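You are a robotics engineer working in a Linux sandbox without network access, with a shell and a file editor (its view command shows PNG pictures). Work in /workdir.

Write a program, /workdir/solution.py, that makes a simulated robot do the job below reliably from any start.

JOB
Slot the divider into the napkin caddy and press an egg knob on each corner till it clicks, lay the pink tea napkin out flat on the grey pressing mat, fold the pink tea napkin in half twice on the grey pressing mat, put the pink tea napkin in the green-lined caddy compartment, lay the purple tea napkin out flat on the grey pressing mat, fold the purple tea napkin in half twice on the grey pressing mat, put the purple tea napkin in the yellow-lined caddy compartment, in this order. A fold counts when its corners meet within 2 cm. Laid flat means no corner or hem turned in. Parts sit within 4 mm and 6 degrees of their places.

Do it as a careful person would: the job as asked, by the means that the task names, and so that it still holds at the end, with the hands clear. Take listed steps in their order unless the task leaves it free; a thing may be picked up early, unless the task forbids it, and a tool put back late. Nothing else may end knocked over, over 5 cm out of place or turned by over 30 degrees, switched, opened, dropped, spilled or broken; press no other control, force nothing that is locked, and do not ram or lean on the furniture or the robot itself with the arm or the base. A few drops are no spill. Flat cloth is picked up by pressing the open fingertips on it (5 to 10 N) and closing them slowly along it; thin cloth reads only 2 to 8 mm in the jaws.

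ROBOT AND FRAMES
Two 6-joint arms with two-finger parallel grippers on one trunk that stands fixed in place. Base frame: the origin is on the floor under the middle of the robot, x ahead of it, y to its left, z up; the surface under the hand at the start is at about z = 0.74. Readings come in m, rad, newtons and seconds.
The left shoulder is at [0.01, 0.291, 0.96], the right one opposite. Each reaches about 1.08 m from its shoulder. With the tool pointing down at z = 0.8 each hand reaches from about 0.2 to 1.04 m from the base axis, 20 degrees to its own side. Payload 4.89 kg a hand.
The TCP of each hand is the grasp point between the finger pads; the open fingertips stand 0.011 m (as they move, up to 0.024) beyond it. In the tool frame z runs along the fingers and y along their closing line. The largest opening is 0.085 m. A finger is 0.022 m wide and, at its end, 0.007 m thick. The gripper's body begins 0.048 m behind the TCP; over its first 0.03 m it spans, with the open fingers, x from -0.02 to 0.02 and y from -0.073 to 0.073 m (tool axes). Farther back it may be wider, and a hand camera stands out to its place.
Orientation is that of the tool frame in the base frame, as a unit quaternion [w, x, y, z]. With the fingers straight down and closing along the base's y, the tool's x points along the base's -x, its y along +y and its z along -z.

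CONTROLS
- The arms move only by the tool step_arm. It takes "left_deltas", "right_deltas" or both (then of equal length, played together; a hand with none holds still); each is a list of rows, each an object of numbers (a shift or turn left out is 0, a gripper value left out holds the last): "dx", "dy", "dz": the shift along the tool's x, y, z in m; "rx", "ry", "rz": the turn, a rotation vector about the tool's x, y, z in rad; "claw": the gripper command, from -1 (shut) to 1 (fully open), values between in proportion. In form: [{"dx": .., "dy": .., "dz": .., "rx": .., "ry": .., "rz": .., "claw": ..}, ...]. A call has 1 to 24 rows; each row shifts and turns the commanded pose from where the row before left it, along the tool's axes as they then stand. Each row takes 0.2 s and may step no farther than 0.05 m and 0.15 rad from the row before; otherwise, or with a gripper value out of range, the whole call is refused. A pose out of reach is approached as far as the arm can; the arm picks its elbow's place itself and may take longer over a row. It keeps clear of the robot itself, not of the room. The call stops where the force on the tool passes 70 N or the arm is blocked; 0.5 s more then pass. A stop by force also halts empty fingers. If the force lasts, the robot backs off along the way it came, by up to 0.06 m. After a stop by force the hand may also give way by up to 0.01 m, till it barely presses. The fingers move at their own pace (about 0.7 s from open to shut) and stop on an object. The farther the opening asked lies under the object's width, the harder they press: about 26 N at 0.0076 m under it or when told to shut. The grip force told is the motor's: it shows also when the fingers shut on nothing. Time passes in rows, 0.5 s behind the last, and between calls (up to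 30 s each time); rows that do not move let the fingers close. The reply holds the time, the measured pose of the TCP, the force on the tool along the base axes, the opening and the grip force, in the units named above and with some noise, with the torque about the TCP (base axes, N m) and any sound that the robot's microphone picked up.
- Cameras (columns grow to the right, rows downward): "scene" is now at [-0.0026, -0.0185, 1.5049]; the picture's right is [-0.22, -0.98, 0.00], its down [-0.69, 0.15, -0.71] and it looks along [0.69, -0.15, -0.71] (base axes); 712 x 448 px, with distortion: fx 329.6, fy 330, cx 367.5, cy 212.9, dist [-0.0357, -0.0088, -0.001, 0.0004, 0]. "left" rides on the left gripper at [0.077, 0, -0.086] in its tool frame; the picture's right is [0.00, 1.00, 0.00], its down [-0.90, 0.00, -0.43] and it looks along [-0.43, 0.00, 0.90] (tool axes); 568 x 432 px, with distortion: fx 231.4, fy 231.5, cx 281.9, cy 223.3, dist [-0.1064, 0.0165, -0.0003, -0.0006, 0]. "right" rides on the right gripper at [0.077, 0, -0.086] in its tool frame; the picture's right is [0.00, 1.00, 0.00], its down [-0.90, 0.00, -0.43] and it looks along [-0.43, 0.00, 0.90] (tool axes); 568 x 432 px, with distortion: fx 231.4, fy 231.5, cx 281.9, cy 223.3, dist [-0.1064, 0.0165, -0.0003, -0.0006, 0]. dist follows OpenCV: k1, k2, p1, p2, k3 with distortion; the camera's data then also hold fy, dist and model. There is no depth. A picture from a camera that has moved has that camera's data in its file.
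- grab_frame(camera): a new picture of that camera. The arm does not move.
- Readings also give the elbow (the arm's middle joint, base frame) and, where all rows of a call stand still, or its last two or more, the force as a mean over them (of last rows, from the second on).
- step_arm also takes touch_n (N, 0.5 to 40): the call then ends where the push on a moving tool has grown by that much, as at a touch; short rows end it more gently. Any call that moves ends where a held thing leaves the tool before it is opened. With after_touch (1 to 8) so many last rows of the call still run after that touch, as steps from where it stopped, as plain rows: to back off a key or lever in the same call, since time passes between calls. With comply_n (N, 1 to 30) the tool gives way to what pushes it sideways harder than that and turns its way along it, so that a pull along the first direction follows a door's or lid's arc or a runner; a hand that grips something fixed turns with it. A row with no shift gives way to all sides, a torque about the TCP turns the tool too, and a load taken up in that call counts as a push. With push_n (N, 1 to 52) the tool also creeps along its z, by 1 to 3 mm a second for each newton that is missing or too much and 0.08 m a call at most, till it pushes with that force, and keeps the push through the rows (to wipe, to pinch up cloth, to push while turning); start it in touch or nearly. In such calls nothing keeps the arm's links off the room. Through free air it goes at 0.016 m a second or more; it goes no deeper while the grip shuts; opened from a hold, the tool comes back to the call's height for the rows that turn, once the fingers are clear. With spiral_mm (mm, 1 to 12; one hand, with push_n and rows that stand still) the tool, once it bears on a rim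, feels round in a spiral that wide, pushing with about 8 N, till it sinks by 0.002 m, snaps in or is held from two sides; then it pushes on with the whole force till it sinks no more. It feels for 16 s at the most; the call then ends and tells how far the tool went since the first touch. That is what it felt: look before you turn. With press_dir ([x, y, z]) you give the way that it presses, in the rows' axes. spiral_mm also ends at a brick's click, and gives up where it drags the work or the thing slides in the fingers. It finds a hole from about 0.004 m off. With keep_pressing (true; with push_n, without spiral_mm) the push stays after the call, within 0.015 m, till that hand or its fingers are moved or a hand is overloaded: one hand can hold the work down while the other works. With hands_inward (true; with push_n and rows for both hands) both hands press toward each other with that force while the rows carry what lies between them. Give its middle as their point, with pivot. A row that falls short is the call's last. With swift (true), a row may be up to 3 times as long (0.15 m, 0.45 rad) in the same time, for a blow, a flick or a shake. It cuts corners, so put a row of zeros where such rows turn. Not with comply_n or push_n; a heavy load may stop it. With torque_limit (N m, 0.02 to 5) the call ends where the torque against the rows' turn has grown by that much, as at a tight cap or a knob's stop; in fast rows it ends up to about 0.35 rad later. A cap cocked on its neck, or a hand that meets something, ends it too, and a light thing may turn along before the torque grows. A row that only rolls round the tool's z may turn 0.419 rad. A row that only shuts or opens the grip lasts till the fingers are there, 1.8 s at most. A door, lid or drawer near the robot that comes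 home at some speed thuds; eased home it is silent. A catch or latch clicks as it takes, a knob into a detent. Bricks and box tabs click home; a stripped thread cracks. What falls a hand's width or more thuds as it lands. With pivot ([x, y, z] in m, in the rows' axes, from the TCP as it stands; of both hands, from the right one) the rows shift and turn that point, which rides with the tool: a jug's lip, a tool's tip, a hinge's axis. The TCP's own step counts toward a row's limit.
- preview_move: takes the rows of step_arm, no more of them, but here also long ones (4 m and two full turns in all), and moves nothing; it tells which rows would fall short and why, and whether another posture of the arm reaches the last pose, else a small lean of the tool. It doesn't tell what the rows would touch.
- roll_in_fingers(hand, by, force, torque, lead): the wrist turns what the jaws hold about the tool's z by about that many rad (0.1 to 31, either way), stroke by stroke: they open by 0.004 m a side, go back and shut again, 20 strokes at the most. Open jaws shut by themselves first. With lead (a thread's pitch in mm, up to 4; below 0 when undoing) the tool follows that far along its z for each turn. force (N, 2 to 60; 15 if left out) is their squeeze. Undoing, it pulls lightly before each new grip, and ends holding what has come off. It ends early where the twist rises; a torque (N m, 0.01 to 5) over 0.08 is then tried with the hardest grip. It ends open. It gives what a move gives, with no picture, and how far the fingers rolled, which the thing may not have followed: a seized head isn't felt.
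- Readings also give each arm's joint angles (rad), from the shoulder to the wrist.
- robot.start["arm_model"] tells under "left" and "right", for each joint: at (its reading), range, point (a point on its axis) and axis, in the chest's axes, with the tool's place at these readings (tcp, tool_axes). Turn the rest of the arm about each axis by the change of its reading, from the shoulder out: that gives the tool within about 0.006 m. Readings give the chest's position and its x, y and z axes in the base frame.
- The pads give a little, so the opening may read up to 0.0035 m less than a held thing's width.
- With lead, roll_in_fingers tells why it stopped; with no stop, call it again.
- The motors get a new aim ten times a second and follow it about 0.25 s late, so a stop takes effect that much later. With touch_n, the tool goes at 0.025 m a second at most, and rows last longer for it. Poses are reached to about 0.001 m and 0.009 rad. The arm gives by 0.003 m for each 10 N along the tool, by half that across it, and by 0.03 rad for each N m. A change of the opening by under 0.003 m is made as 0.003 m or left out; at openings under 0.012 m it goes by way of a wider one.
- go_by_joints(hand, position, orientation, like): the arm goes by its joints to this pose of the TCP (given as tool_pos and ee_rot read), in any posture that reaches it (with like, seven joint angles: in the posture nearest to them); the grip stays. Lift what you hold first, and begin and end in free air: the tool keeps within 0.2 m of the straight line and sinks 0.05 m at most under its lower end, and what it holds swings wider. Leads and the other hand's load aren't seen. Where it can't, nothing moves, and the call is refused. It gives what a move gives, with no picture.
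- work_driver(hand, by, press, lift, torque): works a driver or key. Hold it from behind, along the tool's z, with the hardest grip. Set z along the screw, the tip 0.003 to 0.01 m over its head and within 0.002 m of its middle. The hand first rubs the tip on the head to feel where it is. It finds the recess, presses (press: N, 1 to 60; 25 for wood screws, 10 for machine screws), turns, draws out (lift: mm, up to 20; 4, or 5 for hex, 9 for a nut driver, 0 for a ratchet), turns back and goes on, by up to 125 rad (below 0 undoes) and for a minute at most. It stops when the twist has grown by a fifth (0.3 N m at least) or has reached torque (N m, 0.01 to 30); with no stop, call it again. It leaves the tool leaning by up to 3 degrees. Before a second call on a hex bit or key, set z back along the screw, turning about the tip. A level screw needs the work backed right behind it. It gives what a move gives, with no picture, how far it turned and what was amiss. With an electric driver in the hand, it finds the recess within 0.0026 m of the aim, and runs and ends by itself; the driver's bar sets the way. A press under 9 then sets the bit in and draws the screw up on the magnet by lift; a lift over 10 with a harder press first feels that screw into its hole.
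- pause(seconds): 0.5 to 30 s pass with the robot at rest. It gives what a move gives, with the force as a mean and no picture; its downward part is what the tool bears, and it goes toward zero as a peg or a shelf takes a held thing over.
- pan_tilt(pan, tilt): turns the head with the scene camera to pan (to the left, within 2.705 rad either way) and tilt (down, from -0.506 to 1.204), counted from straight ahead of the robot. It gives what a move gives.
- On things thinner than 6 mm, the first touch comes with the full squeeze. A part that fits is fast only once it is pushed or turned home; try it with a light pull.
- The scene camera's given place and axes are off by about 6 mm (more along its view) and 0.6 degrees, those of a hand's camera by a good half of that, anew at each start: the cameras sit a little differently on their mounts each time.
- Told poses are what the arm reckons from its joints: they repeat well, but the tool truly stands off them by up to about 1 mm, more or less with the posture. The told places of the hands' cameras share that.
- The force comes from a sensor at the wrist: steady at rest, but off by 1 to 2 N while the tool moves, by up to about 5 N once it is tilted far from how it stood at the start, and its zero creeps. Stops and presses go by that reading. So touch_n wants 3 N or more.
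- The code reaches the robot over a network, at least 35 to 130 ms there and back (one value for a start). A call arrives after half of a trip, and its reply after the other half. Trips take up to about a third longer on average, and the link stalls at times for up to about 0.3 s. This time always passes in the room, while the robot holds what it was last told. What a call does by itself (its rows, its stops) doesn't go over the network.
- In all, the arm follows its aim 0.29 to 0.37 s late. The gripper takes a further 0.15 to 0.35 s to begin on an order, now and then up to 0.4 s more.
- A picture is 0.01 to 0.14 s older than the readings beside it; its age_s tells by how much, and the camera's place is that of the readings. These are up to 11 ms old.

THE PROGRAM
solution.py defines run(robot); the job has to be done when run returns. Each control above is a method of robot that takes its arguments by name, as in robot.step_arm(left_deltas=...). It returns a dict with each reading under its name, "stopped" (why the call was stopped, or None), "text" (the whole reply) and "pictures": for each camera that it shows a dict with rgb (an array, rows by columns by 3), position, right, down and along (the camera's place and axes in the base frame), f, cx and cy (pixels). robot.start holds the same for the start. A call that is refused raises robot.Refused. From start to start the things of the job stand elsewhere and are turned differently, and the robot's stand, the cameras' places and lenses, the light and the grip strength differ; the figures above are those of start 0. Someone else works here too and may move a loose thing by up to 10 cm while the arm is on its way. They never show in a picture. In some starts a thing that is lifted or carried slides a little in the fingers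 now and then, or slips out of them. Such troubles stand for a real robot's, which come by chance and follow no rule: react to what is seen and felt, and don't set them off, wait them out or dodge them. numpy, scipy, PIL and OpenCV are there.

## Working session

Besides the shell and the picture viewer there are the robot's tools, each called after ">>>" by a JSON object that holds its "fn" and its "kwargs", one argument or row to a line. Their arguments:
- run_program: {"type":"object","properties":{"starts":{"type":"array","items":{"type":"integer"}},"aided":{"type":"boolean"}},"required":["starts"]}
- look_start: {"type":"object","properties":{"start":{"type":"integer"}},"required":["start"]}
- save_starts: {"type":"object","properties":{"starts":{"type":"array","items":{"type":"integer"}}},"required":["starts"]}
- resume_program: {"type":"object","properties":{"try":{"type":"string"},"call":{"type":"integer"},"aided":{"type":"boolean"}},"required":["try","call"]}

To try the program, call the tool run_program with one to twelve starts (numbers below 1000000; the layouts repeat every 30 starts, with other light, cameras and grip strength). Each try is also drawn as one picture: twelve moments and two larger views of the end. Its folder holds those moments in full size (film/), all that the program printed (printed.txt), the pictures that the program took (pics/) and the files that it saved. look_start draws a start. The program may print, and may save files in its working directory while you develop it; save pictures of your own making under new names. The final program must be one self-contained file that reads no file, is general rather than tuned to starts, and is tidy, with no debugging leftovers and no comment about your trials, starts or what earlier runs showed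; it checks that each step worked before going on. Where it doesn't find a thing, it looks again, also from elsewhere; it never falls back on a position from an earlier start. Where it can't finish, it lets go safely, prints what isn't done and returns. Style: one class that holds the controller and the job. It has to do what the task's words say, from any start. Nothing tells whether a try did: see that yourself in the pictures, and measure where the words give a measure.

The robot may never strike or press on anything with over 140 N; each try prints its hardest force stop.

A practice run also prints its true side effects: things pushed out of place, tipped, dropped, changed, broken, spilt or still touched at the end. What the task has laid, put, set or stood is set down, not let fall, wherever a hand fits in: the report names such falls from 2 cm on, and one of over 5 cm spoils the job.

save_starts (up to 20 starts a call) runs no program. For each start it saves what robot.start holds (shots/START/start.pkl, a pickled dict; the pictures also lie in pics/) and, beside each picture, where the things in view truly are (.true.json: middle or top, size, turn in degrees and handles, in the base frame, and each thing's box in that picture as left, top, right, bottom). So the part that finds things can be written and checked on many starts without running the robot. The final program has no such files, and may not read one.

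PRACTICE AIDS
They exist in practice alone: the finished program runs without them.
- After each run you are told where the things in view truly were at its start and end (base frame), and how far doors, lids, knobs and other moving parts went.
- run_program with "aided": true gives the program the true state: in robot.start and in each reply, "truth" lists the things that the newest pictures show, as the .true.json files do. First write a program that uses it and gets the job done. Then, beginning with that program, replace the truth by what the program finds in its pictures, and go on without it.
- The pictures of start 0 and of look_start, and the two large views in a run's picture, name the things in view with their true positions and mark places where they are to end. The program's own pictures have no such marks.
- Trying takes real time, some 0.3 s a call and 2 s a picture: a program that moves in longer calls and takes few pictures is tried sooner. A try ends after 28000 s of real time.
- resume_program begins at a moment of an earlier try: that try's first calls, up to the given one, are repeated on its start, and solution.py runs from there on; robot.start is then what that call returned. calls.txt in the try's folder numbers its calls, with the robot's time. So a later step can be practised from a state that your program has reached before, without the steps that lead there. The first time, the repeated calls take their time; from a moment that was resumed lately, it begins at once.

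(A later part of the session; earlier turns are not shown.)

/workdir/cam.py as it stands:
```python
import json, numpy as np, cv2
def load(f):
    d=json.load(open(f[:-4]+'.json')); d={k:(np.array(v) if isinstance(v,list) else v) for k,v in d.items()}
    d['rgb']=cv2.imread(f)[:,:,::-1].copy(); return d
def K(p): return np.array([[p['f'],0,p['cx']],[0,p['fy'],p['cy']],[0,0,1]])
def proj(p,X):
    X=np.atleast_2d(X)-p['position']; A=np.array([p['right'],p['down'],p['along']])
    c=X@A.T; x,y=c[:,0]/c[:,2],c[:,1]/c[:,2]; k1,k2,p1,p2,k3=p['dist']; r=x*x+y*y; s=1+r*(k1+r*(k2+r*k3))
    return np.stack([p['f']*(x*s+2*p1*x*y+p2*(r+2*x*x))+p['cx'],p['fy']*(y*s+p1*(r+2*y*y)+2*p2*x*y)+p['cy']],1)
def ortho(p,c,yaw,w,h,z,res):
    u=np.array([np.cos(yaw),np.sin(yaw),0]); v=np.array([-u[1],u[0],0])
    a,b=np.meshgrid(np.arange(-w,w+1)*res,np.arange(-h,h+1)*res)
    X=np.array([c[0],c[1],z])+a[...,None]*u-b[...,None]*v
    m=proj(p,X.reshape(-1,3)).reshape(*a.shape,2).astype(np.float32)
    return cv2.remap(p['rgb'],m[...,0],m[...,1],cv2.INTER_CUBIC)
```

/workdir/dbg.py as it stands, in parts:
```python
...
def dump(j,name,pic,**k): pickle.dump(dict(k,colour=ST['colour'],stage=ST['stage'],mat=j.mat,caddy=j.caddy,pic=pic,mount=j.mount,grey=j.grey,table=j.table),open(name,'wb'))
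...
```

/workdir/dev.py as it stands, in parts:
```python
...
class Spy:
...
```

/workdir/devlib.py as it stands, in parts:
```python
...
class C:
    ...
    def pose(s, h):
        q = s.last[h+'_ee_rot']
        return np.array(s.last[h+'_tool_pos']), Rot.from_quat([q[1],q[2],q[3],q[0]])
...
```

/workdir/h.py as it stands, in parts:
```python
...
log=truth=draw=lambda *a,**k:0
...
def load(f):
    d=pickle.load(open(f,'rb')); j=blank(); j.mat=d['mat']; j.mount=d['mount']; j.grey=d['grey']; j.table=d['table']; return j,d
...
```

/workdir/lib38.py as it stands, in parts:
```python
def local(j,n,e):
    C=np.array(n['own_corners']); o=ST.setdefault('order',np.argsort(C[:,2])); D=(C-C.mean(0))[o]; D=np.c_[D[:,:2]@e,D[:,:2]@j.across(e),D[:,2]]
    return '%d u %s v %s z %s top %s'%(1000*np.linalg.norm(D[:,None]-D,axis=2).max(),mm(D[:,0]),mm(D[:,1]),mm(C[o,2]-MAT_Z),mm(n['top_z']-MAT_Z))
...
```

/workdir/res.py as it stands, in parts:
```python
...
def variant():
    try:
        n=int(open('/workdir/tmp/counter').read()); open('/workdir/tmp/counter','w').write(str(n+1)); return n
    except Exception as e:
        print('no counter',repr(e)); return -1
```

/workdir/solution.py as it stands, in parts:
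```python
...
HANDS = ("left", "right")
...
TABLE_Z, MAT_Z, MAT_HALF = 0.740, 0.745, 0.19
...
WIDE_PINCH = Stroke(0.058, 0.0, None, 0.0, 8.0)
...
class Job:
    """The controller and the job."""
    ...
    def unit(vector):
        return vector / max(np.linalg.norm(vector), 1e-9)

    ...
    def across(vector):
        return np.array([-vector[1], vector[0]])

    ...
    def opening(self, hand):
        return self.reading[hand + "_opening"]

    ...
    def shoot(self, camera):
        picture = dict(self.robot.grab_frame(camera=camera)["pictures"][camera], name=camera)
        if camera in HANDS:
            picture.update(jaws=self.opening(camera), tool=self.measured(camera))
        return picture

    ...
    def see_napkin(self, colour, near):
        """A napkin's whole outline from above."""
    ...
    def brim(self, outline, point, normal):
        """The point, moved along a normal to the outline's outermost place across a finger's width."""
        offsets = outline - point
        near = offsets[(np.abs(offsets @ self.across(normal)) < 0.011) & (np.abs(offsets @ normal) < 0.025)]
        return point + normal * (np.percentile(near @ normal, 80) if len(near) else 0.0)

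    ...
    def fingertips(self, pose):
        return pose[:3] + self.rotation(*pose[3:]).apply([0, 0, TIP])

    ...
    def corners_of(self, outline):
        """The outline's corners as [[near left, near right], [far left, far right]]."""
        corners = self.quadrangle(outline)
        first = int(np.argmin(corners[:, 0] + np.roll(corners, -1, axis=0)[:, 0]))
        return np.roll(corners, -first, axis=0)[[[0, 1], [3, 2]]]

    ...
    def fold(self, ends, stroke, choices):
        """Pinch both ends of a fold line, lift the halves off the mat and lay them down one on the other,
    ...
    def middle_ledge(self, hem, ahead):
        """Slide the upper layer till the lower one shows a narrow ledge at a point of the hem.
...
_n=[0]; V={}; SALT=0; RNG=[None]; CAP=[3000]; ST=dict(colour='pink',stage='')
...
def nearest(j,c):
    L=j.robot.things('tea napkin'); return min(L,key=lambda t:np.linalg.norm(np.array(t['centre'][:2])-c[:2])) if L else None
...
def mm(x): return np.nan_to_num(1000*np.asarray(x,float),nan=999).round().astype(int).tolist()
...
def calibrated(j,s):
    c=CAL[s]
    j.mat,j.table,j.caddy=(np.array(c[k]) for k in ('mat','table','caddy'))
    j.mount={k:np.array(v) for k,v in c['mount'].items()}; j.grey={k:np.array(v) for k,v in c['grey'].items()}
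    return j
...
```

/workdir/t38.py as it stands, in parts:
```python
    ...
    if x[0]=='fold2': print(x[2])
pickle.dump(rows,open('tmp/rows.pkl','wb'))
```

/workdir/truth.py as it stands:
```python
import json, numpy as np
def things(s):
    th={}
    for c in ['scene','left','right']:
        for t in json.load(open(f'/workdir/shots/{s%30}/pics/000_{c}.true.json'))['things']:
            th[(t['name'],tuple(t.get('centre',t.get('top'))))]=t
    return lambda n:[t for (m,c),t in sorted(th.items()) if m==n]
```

View /workdir/tmp/m.png

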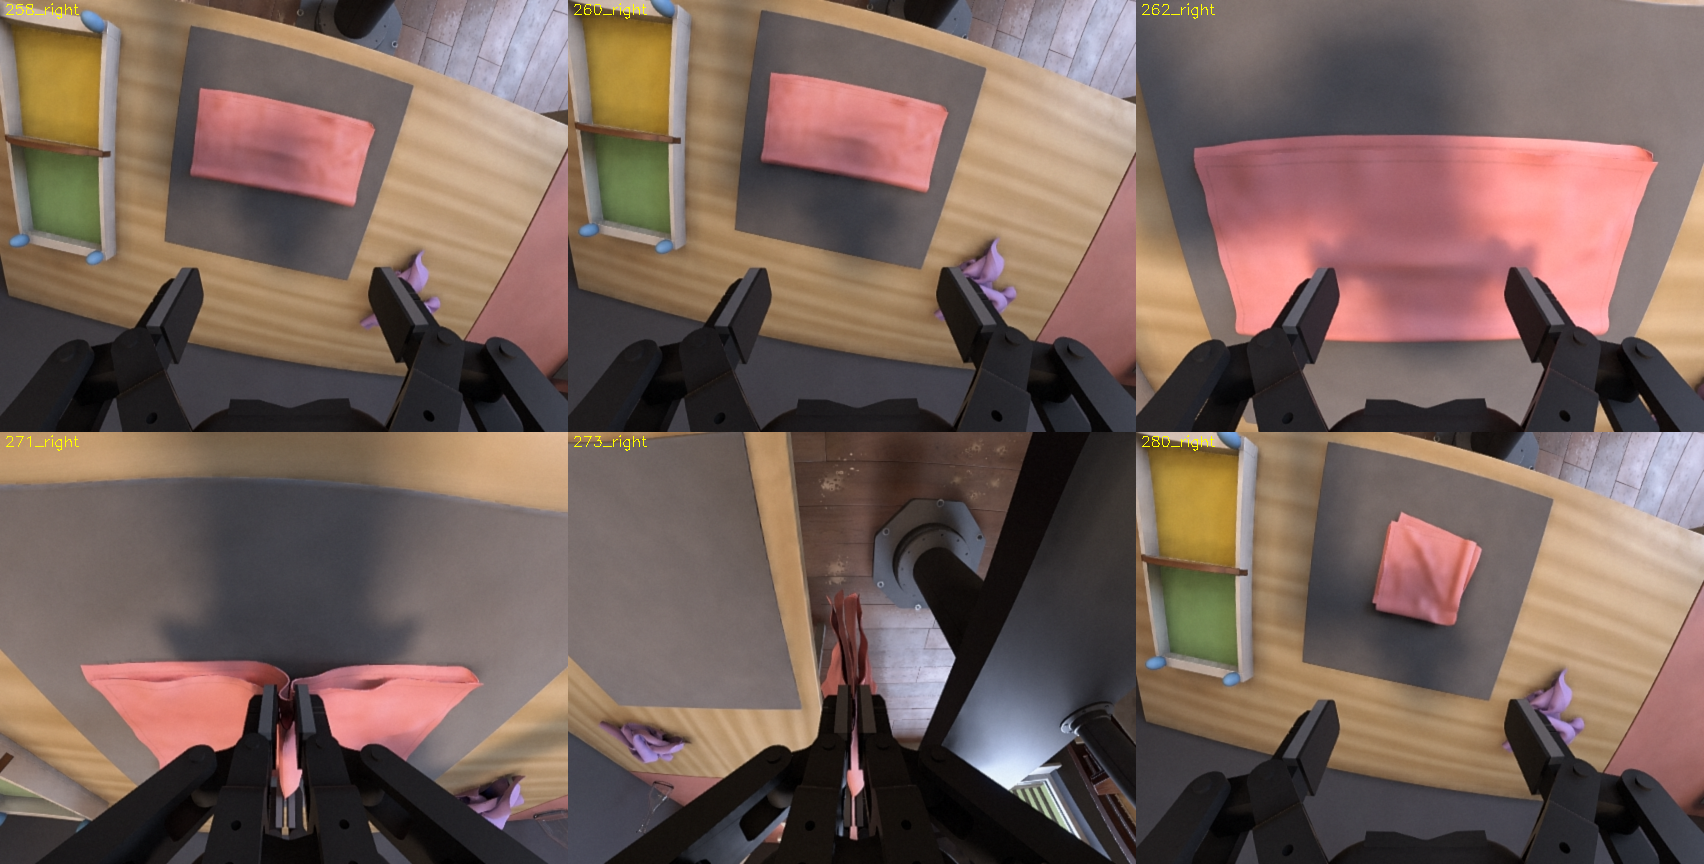

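```bash
cd /workdir && cat t50.py; cat t56.py; cat dbg.py | head -150
```

```text
from t37 import *
# per-sheet corner offsets in the quarter's own frame: u toward crest, v toward spine
def frame(P,X):
    c,(w,h),a=cv2.minAreaRect(P['outline'].astype(np.float32)); a=np.radians(a); c=np.array(c); m=X[:,:2].mean(0)
    ax=[np.array([np.cos(a+k*np.pi/2),np.sin(a+k*np.pi/2)]) for k in range(4)]
    return sorted(ax,key=lambda v:-(c-m)@v)[:2]
R=[];S=[]
for c in seqs(sys.argv[1]):
    if 'fold2' not in c or not c['fold2']['nap']: continue
    X=C(c,'fold2'); L=''.join(c['lines']); hand=re.search(r'STEP fold_second (\w+)',L).group(1)
    if hand=='None': continue
    Ps=[pickle.load(open(c['d']+'/d%02d.pkl'%int(l.split()[1]),'rb')) for l in c['lines'] if l.startswith('SEE') and l.split()[3] in('fold2','stow')]
    A=frame(Ps[0],X); u,v=sorted(A,key=lambda a:-a[0]); hd=np.sign(u[0]*v[1]-u[1]*v[0])
    order=[0,1,2,3] if hand=='right' else [3,2,1,0]
    def loc(X,u,v): Y=X[order]; Y=Y-Y.mean(0); return np.r_[Y[:,:2]@u,Y[:,:2]@v],X[order][:,2],1000*np.linalg.norm(Y[:,None]-Y,axis=2).max()
    a,z,F=loc(X,u,v); bites=re.findall(r'BITE (?:fold2|stow).*',L); b=' '.join('/'.join(re.findall(r'\(([-\d.]+),',l)) for l in bites)
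    s='%3s#%2d %s u %s v %s z %s F%2d'%(c['d'][14:],c['fold2']['n'],hand[0],r(a[:4]),r(a[4:]),r(z-.745),F); R.append(a)
    if 'stow' in c and c['stow']['nap']:
        X2=C(c,'stow'); A=frame(c['stow'],X2); u2,v2=A if np.sign(A[0][0]*A[1][1]-A[0][1]*A[1][0])==hd else A[::-1]
        a2,z2,F2=loc(X2,u2,v2); s+=' | du %s dv %s z %s F%2d'%(r((a2-a)[:4]),r((a2-a)[4:]),r(z2-.748),F2); S.append(a2-a)
    print(s,b)
print(r(np.median(R,0)),'|',r(np.std(R,0))); print(r(np.median(S,0)),'|',r(np.std(S,0)))
from h import *
import re
T=[]
for d in sorted(sum((glob.glob('runs/%s_start*'%r) for r in sys.argv[1:]),[])):
    A=open(d+'/log.txt').read().split('\n'); bias=[]
    single=np.median([float(x) for l in A if l.startswith('BITE fold1') for x in re.findall(r'\(([\d.]+),',l) if float(x)<3] or [2])
    L=[l for l in A if not l.startswith('  .')]
    for i,l in enumerate(L):
        if l.startswith('PEEK') and 'square' in l:
            k=int(l.split()[1]); g=L[i+2]; q=np.array(eval(g[g.index('] [')+2:])); corner,ways=q[:2],q[2:].reshape(2,2)
            j,D=load(d+'/c%02d.pkl'%k); j.caddy=D['caddy']; C=np.array(D['nap']['own_corners']); C=C[np.argsort(np.linalg.norm(C[:,:2]-corner,axis=1))[:2]]; c=C[np.argmin(C[:,0])]
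            b,u=j.hem_lines(D['pic'],c[:2]+.004*ways[1],ways[1],ways[0],.03)
            if c[2]<.748 and abs(C[0,1]-C[1,1])<.006: bias.append(np.polyfit(.004+.002*np.arange(len(b)),b,1)[1])
    for i,l in enumerate(L):
        if l.startswith('BITE fold2 True'):
            P=eval(L[i-1][L[i-1].index('{'):]); k=int([x for x in L[:i] if x.startswith('PEEK')][-1].split()[1]); j,D=load(d+'/c%02d.pkl'%k); j.caddy=D['caddy']
            hs=sorted(P,key=lambda h:P[h][0]); p=np.array(P[hs[0]][:2]); ahead=j.heading(j.wrap(P[hs[0]][2],np.pi)); left=j.across(ahead); c=p-.0106*ahead
            b,u=j.hem_lines(D['pic'],c-.034*left,left,ahead,.068); s=[x for x in L[i:] if x.startswith('SEE')]; m=s and re.search(r'FOUR (\d+)',s[0]); F=int(m.group(1)) if m else 99
            B=dict(zip(P,map(float,re.findall(r'\(([\d.]+),',l))))
            print('%s#%d mat %.2f %.2f F%2d hem %s %.1f spine %.1f lean %.2f bias %.1f(%d) brim %s upper %s'%(d[5:8]+'_'+d[14:],k,*j.mat[:2],F,hs[0],B[hs[0]]-single,B[hs[1]]-single,P[hs[0]][3],1000*np.median(bias or [np.nan]),len(bias),np.round(1000*b[[2,16,31]],1),np.round(1000*u[[2,16,31]],1)))
            v,im=ortho(j,D['pic'],c+.005*ahead,.04,MAT_Z+.002,.0004); im=np.clip((im-np.percentile(im,1))*1.15,0,255).astype(np.uint8)
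            for s in(-1,1): cv2.line(im,px(v,c+s*.029*left),px(v,c+s*.036*left),(0,255,0),1)
            T.append((F,up(im,'%s F%d %.1f'%(d[14:],F,B[hs[0]]-single))))
T=[t[30:160] if 0 else t for f,t in sorted(T,key=lambda t:t[0])]; sheet(T,8)
import pickle, zlib
_n=[0]; V={}; SALT=0; RNG=[None]; CAP=[3000]; ST=dict(colour='pink',stage='')
def seed(robot): RNG[0]=np.random.default_rng(zlib.crc32(repr(robot.start['left_tool_pos']).encode()+repr(robot.start['right_tool_pos']).encode())+SALT)
def choose(*a): return a[RNG[0].integers(len(a))]
def wrap(name):
    def deco(f):
        old=getattr(Job,name); setattr(Job,name,lambda j,*a,**k:f(j,lambda *b,**c:old(j,*b,**c),*a,**k))
    return deco
def nearest(j,c):
    L=j.robot.things('tea napkin'); return min(L,key=lambda t:np.linalg.norm(np.array(t['centre'][:2])-c[:2])) if L else None
def dump(j,name,pic,**k): pickle.dump(dict(k,colour=ST['colour'],stage=ST['stage'],mat=j.mat,caddy=j.caddy,pic=pic,mount=j.mount,grey=j.grey,table=j.table),open(name,'wb'))
def mm(x): return np.nan_to_num(1000*np.asarray(x,float),nan=999).round().astype(int).tolist()
def corners(n):
    if not n: return ''
    C=np.array(n['own_corners']); D=np.linalg.norm(C[:,None]-C,axis=2); d=np.sort(D[np.triu_indices(4,1)])
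    return 'FOUR %d %s'%(1000*d[-1],mm(C-C.mean(0))) if d[-1]<.08 else 'PAIRS %s'%mm([(C[a]-C[b])*np.sign(C[a,2]-C[b,2]+1e-6) for a in range(4) for b in range(a) if D[a,b]<.07]) if d[1]<.07 else 'Z %s'%mm(C[:,2]-MAT_Z)
@wrap('shoot')
def _(j,f,c):
    p=f(c); j.robot.last=p; return p
@wrap('see_napkin')
def _(j,f,colour,near):
    if time.time()-j.robot.t0>CAP[0]: raise j.Stuck('time')
    ST['colour']=colour; o=f(colour,near); c=j.box(o)[0]; v=j.overhead(j.robot.last,c,0.24,MAT_Z,0.0012); n=nearest(j,c); _n[0]+=1
    im=np.ascontiguousarray(np.clip(v['rgb'],0,255).astype(np.uint8)); px=lambda p:tuple(np.round((np.array(p[:2])-v['xy'][0,0])/v['cell']).astype(int).tolist())
    for p in o[j.vertices(o)]: cv2.circle(im,px(p),2,(255,255,0),-1)
    for p in n['own_corners'] if n else (): cv2.circle(im,px(p),5,(0,255,0),1)
    ST.update(im=im,px=px,file='d%02d.png'%_n[0],text='%s %.2f/%s'%(ST['stage'],j.spread(o),n and n['lies_open'])); save()
    dump(j,'d%02d.pkl'%_n[0],j.robot.last,outline=o,nap=n)
    log('SEE',_n[0],colour,ST['stage'],'%.2f'%j.spread(o),n and n['lies_open'],'box',mm(2*j.box(o)[1]),'top',n and n['top_z'],corners(n)); return o
def save():
    im=np.ascontiguousarray(ST['im'].transpose(1,0,2)[::-1,::-1]); cv2.putText(im,ST['text'],(200,14),0,0.5,(255,255,255),1); cv2.imwrite(ST['file'],im[...,::-1])
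@wrap('bear_down')
def _(j,f,grips,stroke):
    if 'im' in ST:
        for h,g in grips.items(): cv2.line(ST['im'],ST['px'](g[0]),ST['px'](g[0]-0.015*g[1]),(0,0,255) if h=='left' else (0,0,0),2)
        save()
    ok=f(grips,stroke); log('PRESS',ok,mm(stroke[:2]),{h[0]:np.round([*g[0],*g[2:]],3).tolist() for h,g in grips.items()}); return ok
@wrap('take')
def _(j,f,grips,stroke):
    ok=f(grips,stroke); log('BITE',ST['stage'],ok,len(grips),'pinch' if stroke.anchor is None else 'plough',mm(stroke.first),ST.get('bite')); return ok
@wrap('work_jaws')
def _(j,f,grips,stroke):
    f(grips,stroke); ST['bite']=[(round(1000*j.opening(h),1),round(j.reading[h+'_gripper_force'])) for h in grips]
@wrap('carry')
def _(j,f,*a):
    ok=f(*a)
    if not ok: log('LOST')
    return ok
@wrap('flaws')
def _(j,f,o):
    r=f(o); log('FLAWS',mm([x[0] for x in r])); return r
@wrap('peek')
def _(j,f,places,height,yaw):
    P=f(places,height,yaw)
    for p,place in zip(P,places.values()):
        _n[0]+=1; n=nearest(j,place); dump(j,'c%02d.pkl'%_n[0],p,place=place,nap=n)
    log('PEEK',_n[0],ST['stage'],corners(n)); return P
@wrap('corner_gaps')
def _(j,f,picture,corner,ways):
    r=f(picture,corner,ways); log('GAPS',mm(r),np.round(np.array([*corner,*ways[0],*ways[1]],float),4).tolist()); return r
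@wrap('corner_spread')
def _(j,f,picture,corner,ways):
    r=f(picture,corner,ways); log('GAPS',mm([r,0]),np.round(np.array([*corner,*ways[0],*ways[1]],float),4).tolist()); return r
@wrap('hem_lines')
def _(j,f,*a):
    r=f(*a)
    if a[-1]==.068: b,u=np.median(np.array(r)[:,np.r_[:9,-9:0]],axis=1); log('HEM',mm(0),mm(b),mm(u))
    return r
@wrap('socket_depth')
def _(j,f,c,w):
    r=f(c,w); log('SOCKET',w,r,[(e['centre'],e.get('tilt')) for e in j.robot.things('egg knob')]); return r
@wrap('nudge')
def _(j,f,grips,shifts):
    log('NUDGE',grips and len(grips),mm(shifts)); f(grips,shifts)
def staged(name,tag,before=None):
    @wrap(name)
    def _(j,f,*a):
        ST['stage']=tag
        if before: before()
        r=f(*a); log('STEP',name,r is not None if name in ('flatten','stow') else r,'t=%.0f/%.0f'%(j.reading['clock'],time.time()-j.robot.t0),V); return r
def vary(tag): pass
for name,tag in (('flatten','flat'),('fold_first','fold1'),('square_up','square'),('fold_second','fold2'),('stow','stow')): staged(name,tag,lambda tag=tag:vary(tag))
@wrap('corners_meet')
def _(j,f,*a):
    r=f(*a); log('STEP corners_meet',ST['stage'],r); return r
@wrap('fit_eggs')
def _(j,f):
    f(); log('ASSEMBLED',j.reading['clock'],time.time()-j.robot.t0)
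    log('CAL',repr(dict(mat=j.mat.tolist(),table=j.table.tolist(),caddy=j.caddy.tolist(),mount={k:v.tolist() for k,v in j.mount.items()},grey={k:v.tolist() for k,v in j.grey.items()})))
def whole(robot):
    r=Spy(robot); j=Job(r); seed(robot); j.run(); j.shoot('scene')
    for n in r.things('tea napkin'): log('FINAL',n['centre'],n['lies_open'],n['top_z'],corners(n))
    log('END',j.reading['clock'],time.time()-r.t0)
```

```bash
cd /workdir && cat t37.py | head -30; cat > t57.py <<'EOF'
from h import *
import re
def r(x): return ' '.join('%3d'%v for v in np.round(1000*np.asarray(x)))
rows=[]
for d in sorted(sum((glob.glob('runs/%s_start*'%q) for q in sys.argv[1:]),[])):
    A=open(d+'/log.txt').read().split('\n')
    single=np.median([float(x) for l in A if l.startswith('BITE fold1') for x in re.findall(r'\(([\d.]+),',l) if float(x)<3] or [2])
    L=[l for l in A if not l.startswith('  .')]
    for i,l in enumerate(L):
        if not l.startswith('BITE fold2 True'): continue
        P=eval(L[i-1][L[i-1].index('{'):]); k=int([x for x in L[:i] if x.startswith('PEEK')][-1].split()[1]); D=pickle.load(open(d+'/c%02d.pkl'%k,'rb'))
        s=[x for x in L[i:] if x.startswith('SEE')]
        if not s or 'FOUR' not in s[0]: continue
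        E=pickle.load(open(d+'/d%02d.pkl'%int(s[0].split()[1]),'rb'))
        X0=np.array(D['nap']['own_corners']); X1=np.array(E['nap']['own_corners'])
        hs=sorted(P,key=lambda h:P[h][0]); hem=np.array(P[hs[0]][:2]); sp=np.array(P[hs[1]][:2]); ahead=(sp-hem)/np.linalg.norm(sp-hem); left=np.array([-ahead[1],ahead[0]])
        sg=1 if hs[1]=='l' else -1      # spine in the left hand: right half goes to the bottom
        y=(X0[:,:2]-hem)@left*sg; x=(X0[:,:2]-hem)@ahead
        bot=sorted(np.where(y<0)[0],key=lambda i:-x[i]); top=sorted(np.where(y>0)[0],key=lambda i:x[i])
        # order by the final height
        order=np.argsort(X1[:,2]) 
        if len(bot)!=2: continue
        # own corners are cyclic: neighbours in the list share a side
        b=[i for i in order if i in bot]; t=[i for i in order if i in top]
        if set(b+t)!={0,1,2,3}: continue
        # upper layer = the two with greater z before
        up=lambda p:max(p,key=lambda i:X0[i,2]+.2*x[i]); o=[up(bot),[i for i in bot if i!=up(bot)][0],[i for i in top if i!=up(top)][0],up(top)]
        c,(w,h),a=cv2.minAreaRect(E['outline'].astype(np.float32)); a=np.radians(a); ax=[np.array([np.cos(a+k*np.pi/2),np.sin(a+k*np.pi/2)]) for k in range(4)]
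        u=max(ax,key=lambda v:v[0]); v=np.array([-u[1],u[0]])*sg
        Y=X1[o]-X1.mean(0); U=Y[:,:2]@u; V=Y[:,:2]@v; F=1000*np.linalg.norm(Y[:,None]-Y,axis=2).max()
        U0=-np.abs(y[o]); U0-=U0.mean(); V0=x[o]-x[o].mean()
        B=dict(zip(P,map(float,re.findall(r'\(([\d.]+),',l))))
        rows.append((F,U0,V0,U,V,X0[o,2]-.745,X1[o,2]-.745,B[hs[0]]-single,B[hs[1]]-single,d[5:8]+'_'+d[14:]+'#%d'%k,hs[1]))
rows.sort(key=lambda q:q[0])
for F,U0,V0,U,V,z0,z1,bh,bs,n,hd in rows: print('%-11s %s F%2d u0 %s du %s | v0 %s dv %s | z0 %s z %s | %.1f %.1f'%(n,hd,F,r(U0),r(U-U0),r(V0),r(V-V0),r(z0),r(z1),bh,bs))
G=[q for q in rows if q[0]<30]
for name,f in (('u0',lambda q:q[1]),('du',lambda q:q[3]-q[1]),('u',lambda q:q[3]),('v0',lambda q:q[2]),('dv',lambda q:q[4]-q[2]),('v',lambda q:q[4])):
    M=np.array([f(q) for q in G]); print(name,r(M.mean(0)),'|',r(M.std(0)))
pickle.dump(rows,open('tmp/rows.pkl','wb'))
EOF
python3 t57.py 054 058 066
```

```text
import glob,pickle,sys,re,numpy as np,cv2
r=lambda X:' '.join('%3d'%x for x in np.round(1000*np.asarray(X)))
def seqs(run):
  for d in sorted(glob.glob('runs/%s_start*'%run)):
    cur=None; flat=None
    for l in open(d+'/log.txt'):
        w=l.split()
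        if not w: continue
        if w[0]=='SEE':
            P=pickle.load(open(d+'/d%02d.pkl'%int(w[1]),'rb')); P['n']=int(w[1])
            if w[3]=='flat': flat=P
            elif cur is not None: cur.setdefault(w[3],P)
        if w[0]=='STEP' and w[1]=='fold_first':
            if cur: yield cur
            cur=dict(d=d,flat=flat,lines=[])
        if cur is not None and w[0]!='.': cur['lines'].append(l)
    if cur: yield cur
def ident(c):
    F=np.array(c['flat']['nap']['own_corners']); o=np.argsort(F[:,0]); U=o[:2][np.argsort(-F[o[:2],1])]; L=o[2:][np.argsort(-F[o[2:],1])]
    return [U[0],L[0],L[1],U[1]]
def C(c,k): return np.array(c[k]['nap']['own_corners'])[ident(c)]
if __name__=='__main__':
  R=[]
  for c in seqs(sys.argv[1]):
    s='%s #%2d'%(c['d'][-2:],c['flat']['n'])
    for k in ('fold1','square'):
        if k in c and c[k]['nap']: X=C(c,k); s+=' |%s %s'%(k[0],r([*(X[0]-X[1])[:2],*(X[3]-X[2])[:2]]))
    s+=' N%d'%sum(l.startswith('NUDGE') for l in c['lines'])
    for l in c['lines']:
        if l.startswith('HEM'): a,b,u=map(int,l.split()[-3:]); s+=' mid%2d'%(u-b)
066_105#14  l F 9 u0   2  -4  -2   4 du   0   3   1  -4 | v0   3  -2   4  -6 dv  -1  -3  -1   4 | z0   5   1   3   7 z   1   6   7   7 | 1.1 0.7
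066_103#35  r F10 u0  -4  -1   2   3 du   8   0  -4  -4 | v0   3  -5  -2   4 dv  -3   3   0   0 | z0   4   3   3   5 z   1   5   7   9 | 1.3 0.6
066_106#12  l F10 u0   4  -2  -2   0 du   2  -1   0  -1 | v0   5  -2  -3   0 dv  -1  -1   4  -1 | z0   6   6   1   3 z   0   1   5   7 | 1.2 0.4
066_112#14  l F10 u0   2   0  -1  -1 du   2  -2  -4   3 | v0  -1  -5   1   5 dv   6   4  -2  -8 | z0   7   1   1   4 z   1   1   1   6 | 1.2 0.6
058_101#48  l F11 u0  -3   8   0  -5 du   6 -11   4   0 | v0   3  -6   6  -3 dv  -3   8  -3  -1 | z0   9   1   3   7 z   1   3   7   9 | 2.0 0.4
066_104#14  l F11 u0   2  -1   1  -2 du   5  -3  -5   3 | v0   3  -3  -4   3 dv  -3   4   2  -4 | z0   6   1   1   6 z   1   3   3  11 | 1.6 0.3
058_96#30   l F11 u0   7   1  -3  -5 du  -2  -3   2   3 | v0   4  -4  -4   5 dv   0   2   1  -4 | z0   5   2   1   7 z   1   1   3  10 | 1.2 0.4
054_76#23   l F11 u0   1  -2  -3   3 du   4  -1  -1  -2 | v0  -2  -1  -2   5 dv   3   1  -1  -2 | z0   2   1   1   5 z   1   4   5   8 | 1.3 0.3
054_72#66   l F12 u0  -1  -4   0   4 du  -1   9  -5  -2 | v0  -5   4  -5   6 dv   5  -3   6  -8 | z0   7   4   1  12 z   2   0   4  12 | 1.5 0.6
058_92#36   l F12 u0   0   3  -3   0 du   3  -2  -1   0 | v0   4  -2  -4   3 dv  -2   7  -1  -4 | z0   9   1   1   6 z   0   9   3  12 | 2.1 5.7
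066_110#40  l F13 u0   1  -2  -1   2 du   6   1  -1  -6 | v0   0  -5   7  -3 dv  -3   2  -2   4 | z0   7   1   5   9 z   1   7   5   6 | 1.6 0.4
058_99#36   l F13 u0   5  -1  -1  -2 du   3   0  -3  -1 | v0   3  -2  -3   3 dv  -4   0   3   0 | z0   6   1   5   4 z   1   4   7   7 | 0.8 0.0
058_100#44  l F13 u0  -3  -3  -1   7 du   5  -1  -3  -1 | v0   4  -3  -1   0 dv  -2   4   0  -2 | z0   8   1   1   7 z   1   4   3  12 | 1.5 5.5
054_66#38   l F13 u0   2  -3   1   1 du   5   0  -5   0 | v0   6  -6  -4   4 dv  -5  -1   8  -2 | z0   6   1   1   6 z   1   7   4   8 | 1.0 0.0
054_79#38   l F13 u0   3   1   1  -4 du   0  -8   3   4 | v0   2  -6  -2   6 dv   2   2   1  -5 | z0   2   1   1   5 z   1   2   2   8 | 0.6 -0.2
066_103#18  r F13 u0   2  -2  -1   1 du   4  -1   0  -3 | v0   3  -5   5  -4 dv  -2   2  -3   2 | z0  11   3   3   6 z   0   4   9  10 | 0.6 0.9
058_98#14   l F13 u0   0  -2  -1   3 du   6   6  -7  -4 | v0   2  -6  -1   5 dv  -1   5  -1  -4 | z0   3   1   2   2 z   3   7   7   8 | 6.3 0.6
066_111#31  l F13 u0   3  -2   0   0 du   5  -2  -2   0 | v0   2  -1  -3   2 dv  -3   0   4   0 | z0  10   8   1   9 z   0   2   3  11 | 0.8 0.8
054_69#12   l F14 u0   2  -1  -3   2 du  -2   0   2   0 | v0   5  -3  -6   4 dv  -1   6  -3  -2 | z0  10   1   1   5 z   1  12   7  14 | 0.3 0.0
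066_109#33  l F14 u0  -2  -1   4  -1 du   5  -1  -2  -2 | v0   3  -6   5  -1 dv   0   5  -1  -3 | z0   8   1   4   7 z   1   3   6  12 | 1.2 0.3
058_95#35   l F14 u0   2   0   0  -1 du   3  -2   0  -2 | v0   7  -4   1  -3 dv  -5  -3   3   5 | z0  11  10   6   7 z   1   4  12  13 | 1.6 0.5
054_75#59   l F15 u0   0   1  -3   2 du   5   0  -3  -2 | v0   5  -7  -4   6 dv   0   4  -1  -2 | z0   6   1   1   5 z   1   4   4   8 | 0.8 0.4
054_76#47   l F15 u0  -2   0   2   0 du   4  -5   6  -4 | v0   5  -6   4  -4 dv  -2   6  -4   0 | z0   5   1   3  12 z   1   2  10  11 | 0.6 0.3
058_100#27  l F15 u0   3  -3   2  -2 du   7  -1  -7   2 | v0  12  -7  -7   3 dv -13   2   9   1 | z0   4   1   4   6 z   6   8   4  14 | 0.6 0.2
058_95#57   l F15 u0  -4  -3   4   3 du   6   0  -3  -3 | v0   1  -2  -4   4 dv   4   7  -6  -4 | z0   9   1   1  11 z   1   1   1  13 | 1.6 4.8
066_111#13  l F15 u0   3   0  -2  -1 du   4  -1  -1  -2 | v0   3  -3  -4   5 dv  -4  -1   3   1 | z0   6   3   1   6 z   1   2   4  10 | 1.2 0.8
054_74#15   l F16 u0  -1   8  -5  -2 du   5   0  -2  -2 | v0   2  -4  -1   4 dv  -5   5   0  -1 | z0   6   1   1   5 z   1   8   3   6 | 1.2 0.9
054_71#13   l F16 u0   6  -2  -3  -2 du  -9   6   2   1 | v0  -3   4   4  -5 dv   0  -3   1   2 | z0  13   7   2  10 z   1   1   8  16 | 1.4 0.9
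058_91#12   l F16 u0   6   0  -6  -1 du   3  -3   0  -1 | v0   7  -3  -5   0 dv  -2  -3   4   1 | z0   4   1   1  10 z   1   1   4  11 | 2.0 0.6
054_72#19   l F16 u0   0  -2  -1   3 du   6  -3  -4   1 | v0   4  -7  -4   6 dv  -2   3   3  -4 | z0  12  13   9   7 z   1   1  12  14 | 1.5 1.0
058_92#19   l F17 u0  -1  -4   1   4 du  -1   9  -2  -7 | v0  -4   1   6  -3 dv  -2  -7   1   8 | z0   8   4   3   8 z   2   1  10   9 | 1.7 1.3
058_101#29  l F18 u0  -3   4  -2   0 du  10 -11  -6   7 | v0   4  -6  -1   4 dv  -3  10   3  -9 | z0   6   1   5   5 z   1   6   9   7 | 2.4 0.4
066_113#12  l F18 u0   0   3  -3   1 du  -7   1   6  -1 | v0  -7   4   2   1 dv  10   1  -7  -3 | z0   7   3   2  12 z   1   0  13  11 | 2.0 0.8
066_105#36  l F18 u0   3  -1  -2   0 du   5  -3  -3   1 | v0   3  -4  -4   4 dv  -3   1   3  -2 | z0   7   1   1  11 z   1   2   3  18 | 1.4 0.3
058_99#15   l F18 u0   1  -2  -1   2 du   5  -1  -7   3 | v0   1   0  -2   1 dv  -6   1   7  -2 | z0   7   4   1   4 z   1   2   2   7 | 1.5 0.8
054_75#34   l F18 u0   2  -3  -3   4 du   3   6  -3  -6 | v0   4  -5   6  -5 dv  -5  -2   2   5 | z0  14   6   3   7 z   1   2   9   3 | 0.8 0.4
058_93#13   l F19 u0   2   0  -1  -2 du   3   1  -2  -1 | v0   1  -5  -8  11 dv   3   2  -3  -3 | z0   8   1   1   7 z   1   9   8   9 | 0.8 2.2
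066_106#35  l F19 u0  -1   0  -2   3 du   4   1  -6   2 | v0   4  -2  -3   1 dv   0   0   2  -3 | z0   8   1   1  13 z   1   8   7  19 | 2.0 0.4
058_96#14   l F19 u0   4   2  -6   0 du   1  -4   2   2 | v0   3  -1  -6   4 dv   4   3  -4  -3 | z0   9   5   1   6 z   1   1   1   9 | 0.8 0.4
058_101#12  l F19 u0   3  -2  -2   1 du   3   0   0  -3 | v0   3  -3   3  -4 dv   7  -5  -1  -1 | z0   5   2   4   7 z   1   3   6   9 | 0.7 0.4
054_81#45   l F20 u0  -4   2  -1   4 du   8  -6  -4   3 | v0   6  -4  -5   2 dv  -7   0   3   5 | z0   9   9   4  10 z   1   1   6  14 | 1.0 0.0
054_77#38   l F20 u0   0   3  -1  -2 du  -3   1   1   0 | v0  -6   5  -2   3 dv   1   7  -2  -5 | z0   5   2   8   8 z   1   1  13  14 | 1.0 0.5
058_98#33   l F20 u0  -3   0  -2   4 du   8   5 -10  -3 | v0   4  -3  -3   2 dv   3   7  -3  -7 | z0   5   1   1   6 z   1   3   1   5 | 1.3 0.3
058_91#42   l F21 u0  -2   4  -1  -2 du   5 -11   2   4 | v0  -3   5  -2   0 dv   2   7  -4  -5 | z0   9   6   6   6 z   1   0   9   9 | 0.9 5.4
054_81#14   l F21 u0  -3   2  -4   5 du   8  -4  -6   2 | v0   1  -7  -1   6 dv  -7   2   6  -1 | z0   6   1   1   8 z   5   9   2  14 | 0.5 0.5
066_109#14  l F21 u0   1  -2  -3   4 du   5  -3  -2   0 | v0   4  -3  -3   2 dv   4  -4   0   0 | z0   7   7   1  15 z   0   1   5  18 | 0.9 0.9
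058_100#10  l F22 u0  -1  -4   9  -3 du  11  -1 -12   1 | v0   9  -7  -5   4 dv -11  -3  12   1 | z0   5   1   5   8 z   3  10   6  20 | 0.2 2.7
054_77#13   l F22 u0   7   2  -3  -6 du   3   3  -3  -3 | v0   3  -5  -4   7 dv  -5  -3   7   0 | z0   7   1   1   7 z   1   5   3  11 | 0.5 0.5
066_115#28  l F22 u0   1  -1   0   0 du   3  -9   2   4 | v0   2  -3  -4   5 dv  -3  12  -6  -4 | z0   8   1   3   7 z   2   9   7  12 | 0.8 0.6
066_112#33  l F22 u0   2  -3  -1   1 du   4  -8   1   2 | v0   8  -7  -5   3 dv  -8  16  -5  -3 | z0  16   1   1   4 z   1   6   1   9 | 0.6 0.6
058_93#32   l F22 u0   4   3  -4  -3 du   2  -1  -2   2 | v0   7  -5 -10   7 dv  -9   4   4   1 | z0  16   1   3  15 z   1   4   5  20 | 3.0 0.5
054_69#37   l F25 u0   4   0  -5   1 du  -8   4   2   2 | v0  -7   6  -6   7 dv  15   5  -9 -11 | z0   8   4   2   7 z   2   1   1   6 | 0.7 0.3
066_110#15  l F25 u0  -1   0   4  -3 du   1   6  -7   0 | v0  -5   5  -8   8 dv  -5  -9   8   6 | z0   9   2   1  10 z   1   1   5   9 | 0.8 6.0
058_99#55   l F25 u0   3  -3  -1   1 du  10  -4  -3  -4 | v0   3  -1  -5   3 dv   8   3  -3  -9 | z0   7   1   1   5 z   1   3   1   7 | 2.7 1.1
058_95#13   l F25 u0   2   2  -3  -1 du  10  -2   1  -9 | v0   5  -4   2  -3 dv -11   2   0   9 | z0  10   1   4   5 z   1   6   7   5 | 0.5 0.0
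054_71#62   l F25 u0  -3  -1   0   4 du   1   9  -4  -6 | v0  -1   5  -6   3 dv  -2  -7  -3  13 | z0   7   4   1   6 z   2   1   1   7 | 0.9 0.5
058_102#56  l F26 u0   1   4  -5  -1 du   2  -6   2   2 | v0  -8  -3   0  11 dv   2  -5   0   3 | z0  21  18   8   9 z   1   1  14  16 | 1.2 0.7
066_107#39  l F27 u0 -10   2   1   7 du   2  -8  -1   7 | v0   5  -6  -3   4 dv   3  15  -8  -9 | z0   4   0   3   9 z   1  10   6  12 | 1.0 0.5
054_74#41   l F27 u0   5   3  -3  -5 du  -2  -3   2   3 | v0   9  -6  -8   5 dv   7   1  -5  -4 | z0   7   3   1   5 z   1   2   1   8 | 1.8 0.6
066_115#42  l F29 u0   1   0  -1  -1 du   7   5  -6  -5 | v0   1  -4  -3   5 dv -11  -3   6   7 | z0  15  10   1  13 z   1   1   2  14 | 0.8 0.6
054_67#37   l F30 u0  -2  -1  -1   4 du   2  -1   2  -3 | v0   4  -5  -5   6 dv  -3  -2  -7  12 | z0  14   6   3   7 z   1   5  13   9 | 1.6 1.2
054_66#15   l F30 u0  16 -11   4  -9 du -10   2   5   3 | v0   8  -4  -9   4 dv  -7  15  -5  -3 | z0  14   4   1   2 z   1   2   1   5 | 1.0 1.3
066_113#29  l F33 u0  -2  -1  -3   6 du   7 -12   2   3 | v0   4  -3  -3   2 dv   1  19 -10 -11 | z0   5   3   1   2 z   1   6   1   5 | 0.8 0.4
058_102#19  l F37 u0  -2   3  -2   1 du  -5   4   7  -6 | v0  12  -4 -14   5 dv   5 -14  -4  13 | z0   1   1   3   1 z   1   1   4   2 | 0.7 -0.5
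066_115#13  l F40 u0   2  -2  -4   4 du   5 -18   8   5 | v0   2  -3   3  -2 dv  -4  21 -10  -7 | z0   7   1   7   9 z   1   5  10  10 | 0.6 0.6
054_79#13   l F42 u0   2  -2   0   0 du  -5   3   1   1 | v0   2   6   1  -8 dv  -7  16   2 -11 | z0  11   2   3  10 z   1   0   3   6 | 0.6 -0.2
066_107#17  l F43 u0  -3  -2   2   3 du  20  18 -21 -16 | v0   3  -5  -3   6 dv -14  -5   5  14 | z0   6   1   1   5 z   1  14   1   4 | 0.5 0.5
066_108#17  l F46 u0  -1  -3   0   3 du   8 -22   9   4 | v0   4  -4   2  -2 dv  -6  26 -12  -9 | z0   8   1   6   8 z   1   6   7   5 | 0.3 0.3
054_70#54   l F51 u0   1   0   1  -2 du  13  -2  12 -23 | v0   6  -1  -5   1 dv  -8  -2 -10  19 | z0   6   6   6   6 z   5   2   1   6 | 1.2 5.6
066_108#33  l F70 u0  -2  -1   1   2 du  21  14 -39   3 | v0   3  -3  -3   3 dv -15  -9  32  -8 | z0   6   1   9   9 z   1   6   8   9 | 0.3 0.6
054_75#13   l F79 u0  -2  -1   3   1 du  20 -25  22 -16 | v0   3  -4   5  -5 dv -26  38 -32  21 | z0   6   1   7  10 z   1   4   1  19 | 5.7 0.4
u0   1   0  -1   0 |   3   3   3   3
du   3  -1  -2   0 |   4   5   4   3
u   4  -1  -3   0 |   4   4   4   4
v0   2  -3  -2   3 |   4   3   4   4
dv  -1   2   0  -1 |   5   5   4   5
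v   1  -1  -2   1 |   5   5   5   5
```

```bash
cd /workdir && cat lib38.py | head -40; cat dev.py | head -60; cat > e42.py <<'EOF'
# (lateral shift of the hem pinch, lateral shift of the spine pinch)
VAR=[(0,0),(-.004,0),(.004,0),(-.004,-.004)]
def zoom(j,tag,h):
    p=j.shoot(h); _n[0]+=1; im=p['rgb'][130:370,162:402]; cv2.imwrite('z%02d_%s.png'%(_n[0],tag),cv2.resize(im,None,fx=2,fy=2,interpolation=cv2.INTER_CUBIC)[...,::-1])
def tell(j,tag):
    zoom(j,tag,'right'); n=nearest(j,j.fingertips(j.pose['right'])); X=np.array(n['own_corners'])[[1,2,3,0]]
    print(tag,mm(X-j.fingertips(j.pose['right'])),[(round(1000*j.opening(h),1),round(j.reading[h+'_gripper_force'])) for h in HANDS])
def run(robot):
    r=Spy(robot); j=calibrated(Job(r),0); n=variant(); a,b=VAR[n]; print(VAR[n])
    outline=j.see_napkin('pink',j.mat[:2]); near,far=j.corners_of(outline)
    ahead=j.across(j.unit(near[1]-near[0])); hem=j.brim(outline,near.mean(axis=0),-ahead); spine=j.brim(outline,hem+(far.mean(axis=0)-hem)@ahead*ahead,ahead)
    ledge=j.middle_ledge(hem,ahead); left=j.across(ahead); print('before',mm(np.array(nearest(j,j.mat)['own_corners'])[[1,2,3,0]]-[*ledge,MAT_Z]),ahead)
    take,carry=j.take,j.carry
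    def t(*a):
        ok=take(*a); tell(j,'up'); return ok
    def c(hold,track,*a):
        for k,p in enumerate(track): ok=carry(hold,[p],*a); tell(j,'way%d%d'%(len(track),k))
        return ok
    j.take,j.carry=t,c
    j.fold([spine-.0155*ahead+b*left,ledge+.0098*ahead+a*left],WIDE_PINCH,[(.27,.27)])
    j.see_napkin('pink',j.mat[:2]); print(local(j,nearest(j,j.mat),np.array([1.,0])))
EOF
echo 0 > tmp/counter; cat build.sh; ./build.sh res.py lib38.py e42.py; python3 -m py_compile solution.py; cat res.py | cut -c1-200
```

```text
def local(j,n,e):
    C=np.array(n['own_corners']); o=ST.setdefault('order',np.argsort(C[:,2])); D=(C-C.mean(0))[o]; D=np.c_[D[:,:2]@e,D[:,:2]@j.across(e),D[:,2]]
    return '%d u %s v %s z %s top %s'%(1000*np.linalg.norm(D[:,None]-D,axis=2).max(),mm(D[:,0]),mm(D[:,1]),mm(C[o,2]-MAT_Z),mm(n['top_z']-MAT_Z))
def snap(j,tag,h='right'):
    e=j.heading(j.pose['right'][3]-np.pi/2) if tag!='start' else np.array([1.,0])
    p=j.shoot(h); _n[0]+=1; n=nearest(j,j.pose['right'] if tag!='start' else j.mat); cv2.imwrite('p%02d_%s.png'%(_n[0],tag),p['rgb'][::-1,::-1,::-1] if h=='left' else p['rgb'][...,::-1])
    print(tag,round(1000*j.opening('right'),1),n and local(j,n,e))

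import time
np.set_printoptions(precision=4, suppress=True, linewidth=170)
_log=open('log.txt','w')
def log(*a): print(*a,file=_log,flush=True)
class Spy:
    def __init__(s, robot):
        s.r=robot; s.start=robot.start; s.Refused=robot.Refused; s.truth=robot.start.get('truth'); s.t0=time.time(); s.quiet=False
        if 'left_tool_pos' not in s.start: s.start=robot.pause(seconds=0.5)
    def __getattr__(s, n):
        f=getattr(s.r,n)
        def g(**k):
            L=f(**k)
            if n=='grab_frame': s.truth=L.get('truth')
            if n=='step_arm' and not s.quiet:
                used=[h for h in HANDS if h+'_deltas' in k]
                extra=[l.replace('the force on the tool changed by as much as was asked','TOUCH').split('; the commanded')[0][:120] for l in L['text'].split('\n') if not l.startswith(('left_','right_','chest','head','clock','left joints allow','right joints allow'))]
                log('  . t=%.1f/%.0f n%d'%(L['clock'],time.time()-s.t0,len(k[used[0]+'_deltas'])),*['%s %.4f %.4f %.4f f%+.1f%+.1f%+.1f o%.1f g%.0f'%(h[0],*L[h+'_tool_pos'],*L[h+'_ft_force'],1000*L[h+'_opening'],L[h+'_gripper_force']) for h in used],{a:b for a,b in k.items() if 'deltas' not in a} or '',extra or '')
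            return L
        return g
    def things(s,n): return [t for t in (s.truth or []) if t['name']==n]
    def nap(s,ref=None):
        L=s.things('tea napkin')
        if ref is not None and L: L=[min(L,key=lambda t:np.linalg.norm(np.array(t['centre'][:2])-ref[:2]))]
        for n in L: log('   TRUE nap',n['centre'],n['own_corners'],n['lies_open'],n['top_z'])
        return L[0] if L else None
#!/bin/bash
# build.sh            -> final program ; build.sh exp.py -> dev program
cd /workdir
if [ -z "$1" ]; then cat src/*.py > solution.py; else cat $(ls src/*.py | grep -v 99_run) dev.py dbg.py cal.py "$@" > solution.py; fi
python3 -m py_compile solution.py
CAL[0]={'mat': [0.6019073258429167, -0.15758098710705543, 0.0027592972961804365], 'table': [[1.0459073258429168, 0.3984190128929446], [1.0459073258429168, -0.7515809871070553], [0.37390732584291675, -
def variant():
    try:
        n=int(open('/workdir/tmp/counter').read()); open('/workdir/tmp/counter','w').write(str(n+1)); return n
    except Exception as e:
        print('no counter',repr(e)); return -1
```

>>> {"fn": "resume_program", "kwargs": {
  "try": "runs/066_start115",
  "call": 217,
  "aided": true
}}

```text
start 115: the program ran to its end; ended at 479 s after 31 calls; force stops 0; side effects: none; picture: runs/082_start115/film.png
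truly, at the start (base frame, m): napkin caddy middle [0.648, -0.555, 0.76], turned 92.0 degrees; caddy divider middle [0.552, -0.143, 0.771], turned -88.0 degrees; egg knob middle [0.64, -0.166, 0.76], turned -18.0 degrees; egg knob middle [0.584, -0.308, 0.76], turned -5.0 degrees; egg knob middle [0.479, -0.265, 0.76], turned -18.0 degrees; egg knob middle [0.658, -0.115, 0.76], turned -76.0 degrees; tea napkin middle [0.49, 0.192, 0.757], its own corners [[0.531, 0.292, 0.741], [0.503, 0.184, 0.741], [0.466, 0.079, 0.741], [0.483, 0.156, 0.768]], 19% lying open; grey pressing mat top [0.603, -0.158, 0.745], turned -90.0 degrees; green-lined caddy compartment top [0.744, -0.552, 0.748], turned 92.0 degrees; tea napkin middle [0.804, 0.157, 0.756], its own corners [[0.689, 0.162, 0.75], [0.777, 0.122, 0.741], [0.911, 0.125, 0.741], [0.791, 0.249, 0.745]], 24% lying open; yellow-lined caddy compartment top [0.552, -0.558, 0.748], turned 92.0 degrees
truly, at the end (base frame, m): napkin caddy middle [0.647, -0.557, 0.76], turned 92.0 degrees; caddy divider middle [0.647, -0.556, 0.778], turned -88.0 degrees; egg knob middle [0.448, -0.479, 0.788], turned -63.0 degrees; egg knob middle [0.846, -0.634, 0.788], turned -25.0 degrees; egg knob middle [0.84, -0.466, 0.788], turned -36.0 degrees; tea napkin middle [0.586, -0.154, 0.748], its own corners [[0.517, -0.222, 0.754], [0.521, -0.222, 0.746], [0.505, -0.219, 0.749], [0.524, -0.225, 0.755]], 26% lying open; grey pressing mat top [0.603, -0.158, 0.745], turned -90.0 degrees; green-lined caddy compartment top [0.743, -0.553, 0.748], turned 92.0 degrees; tea napkin middle [0.804, 0.157, 0.756], its own corners [[0.689, 0.162, 0.75], [0.777, 0.122, 0.741], [0.911, 0.125, 0.741], [0.791, 0.249, 0.745]], 24% lying open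; yellow-lined caddy compartment top [0.551, -0.56, 0.748], turned 92.0 degrees; twig nest middle [0.54, 0.79, 0.747], turned -90.0 degrees; twig nest middle [0.625, 0.79, 0.747], turned -90.0 degrees
(0, 0)
before [[11, -144, 7], [6, -149, 1], [-3, 142, 9], [2, 150, 7]] [0.9992 0.0393]
up [[3, -120, -12], [-1, -128, -17], [-9, 115, -9], [-4, 123, -10]] [(2.9, 6), (3.1, 9)]
way40 [[2, -111, -33], [0, -121, -39], [-11, 104, -31], [-7, 112, -33]] [(2.9, 5), (3.1, 10)]
way41 [[13, -15, -120], [-2, 5, -135], [-12, 3, -115], [-13, 8, -121]] [(2.9, 6), (3.1, 9)]
way42 [[26, -2, -119], [2, 3, -135], [-4, -8, -115], [-7, -5, -121]] [(2.9, 5), (3.1, 9)]
way43 [[16, -4, -120], [-7, 2, -135], [-11, -9, -115], [-15, -6, -121]] [(2.9, 5), (3.1, 9)]
way30 [[-99, -4, -44], [-115, 0, -41], [-100, -8, -36], [-108, -6, -36]] [(2.9, 5), (3.1, 10)]
way31 [[-112, -4, -24], [-128, -1, -21], [-111, -8, -15], [-119, -5, -16]] [(2.9, 5), (3.1, 9)]
way32 [[-119, -4, -8], [-135, -1, -5], [-117, -7, 1], [-123, -4, 0]] [(2.9, 6), (3.1, 9)]
20 u [4, -12, 0, 7] v [0, 3, 0, -3] z [1, 4, 9, 10] top 13
```

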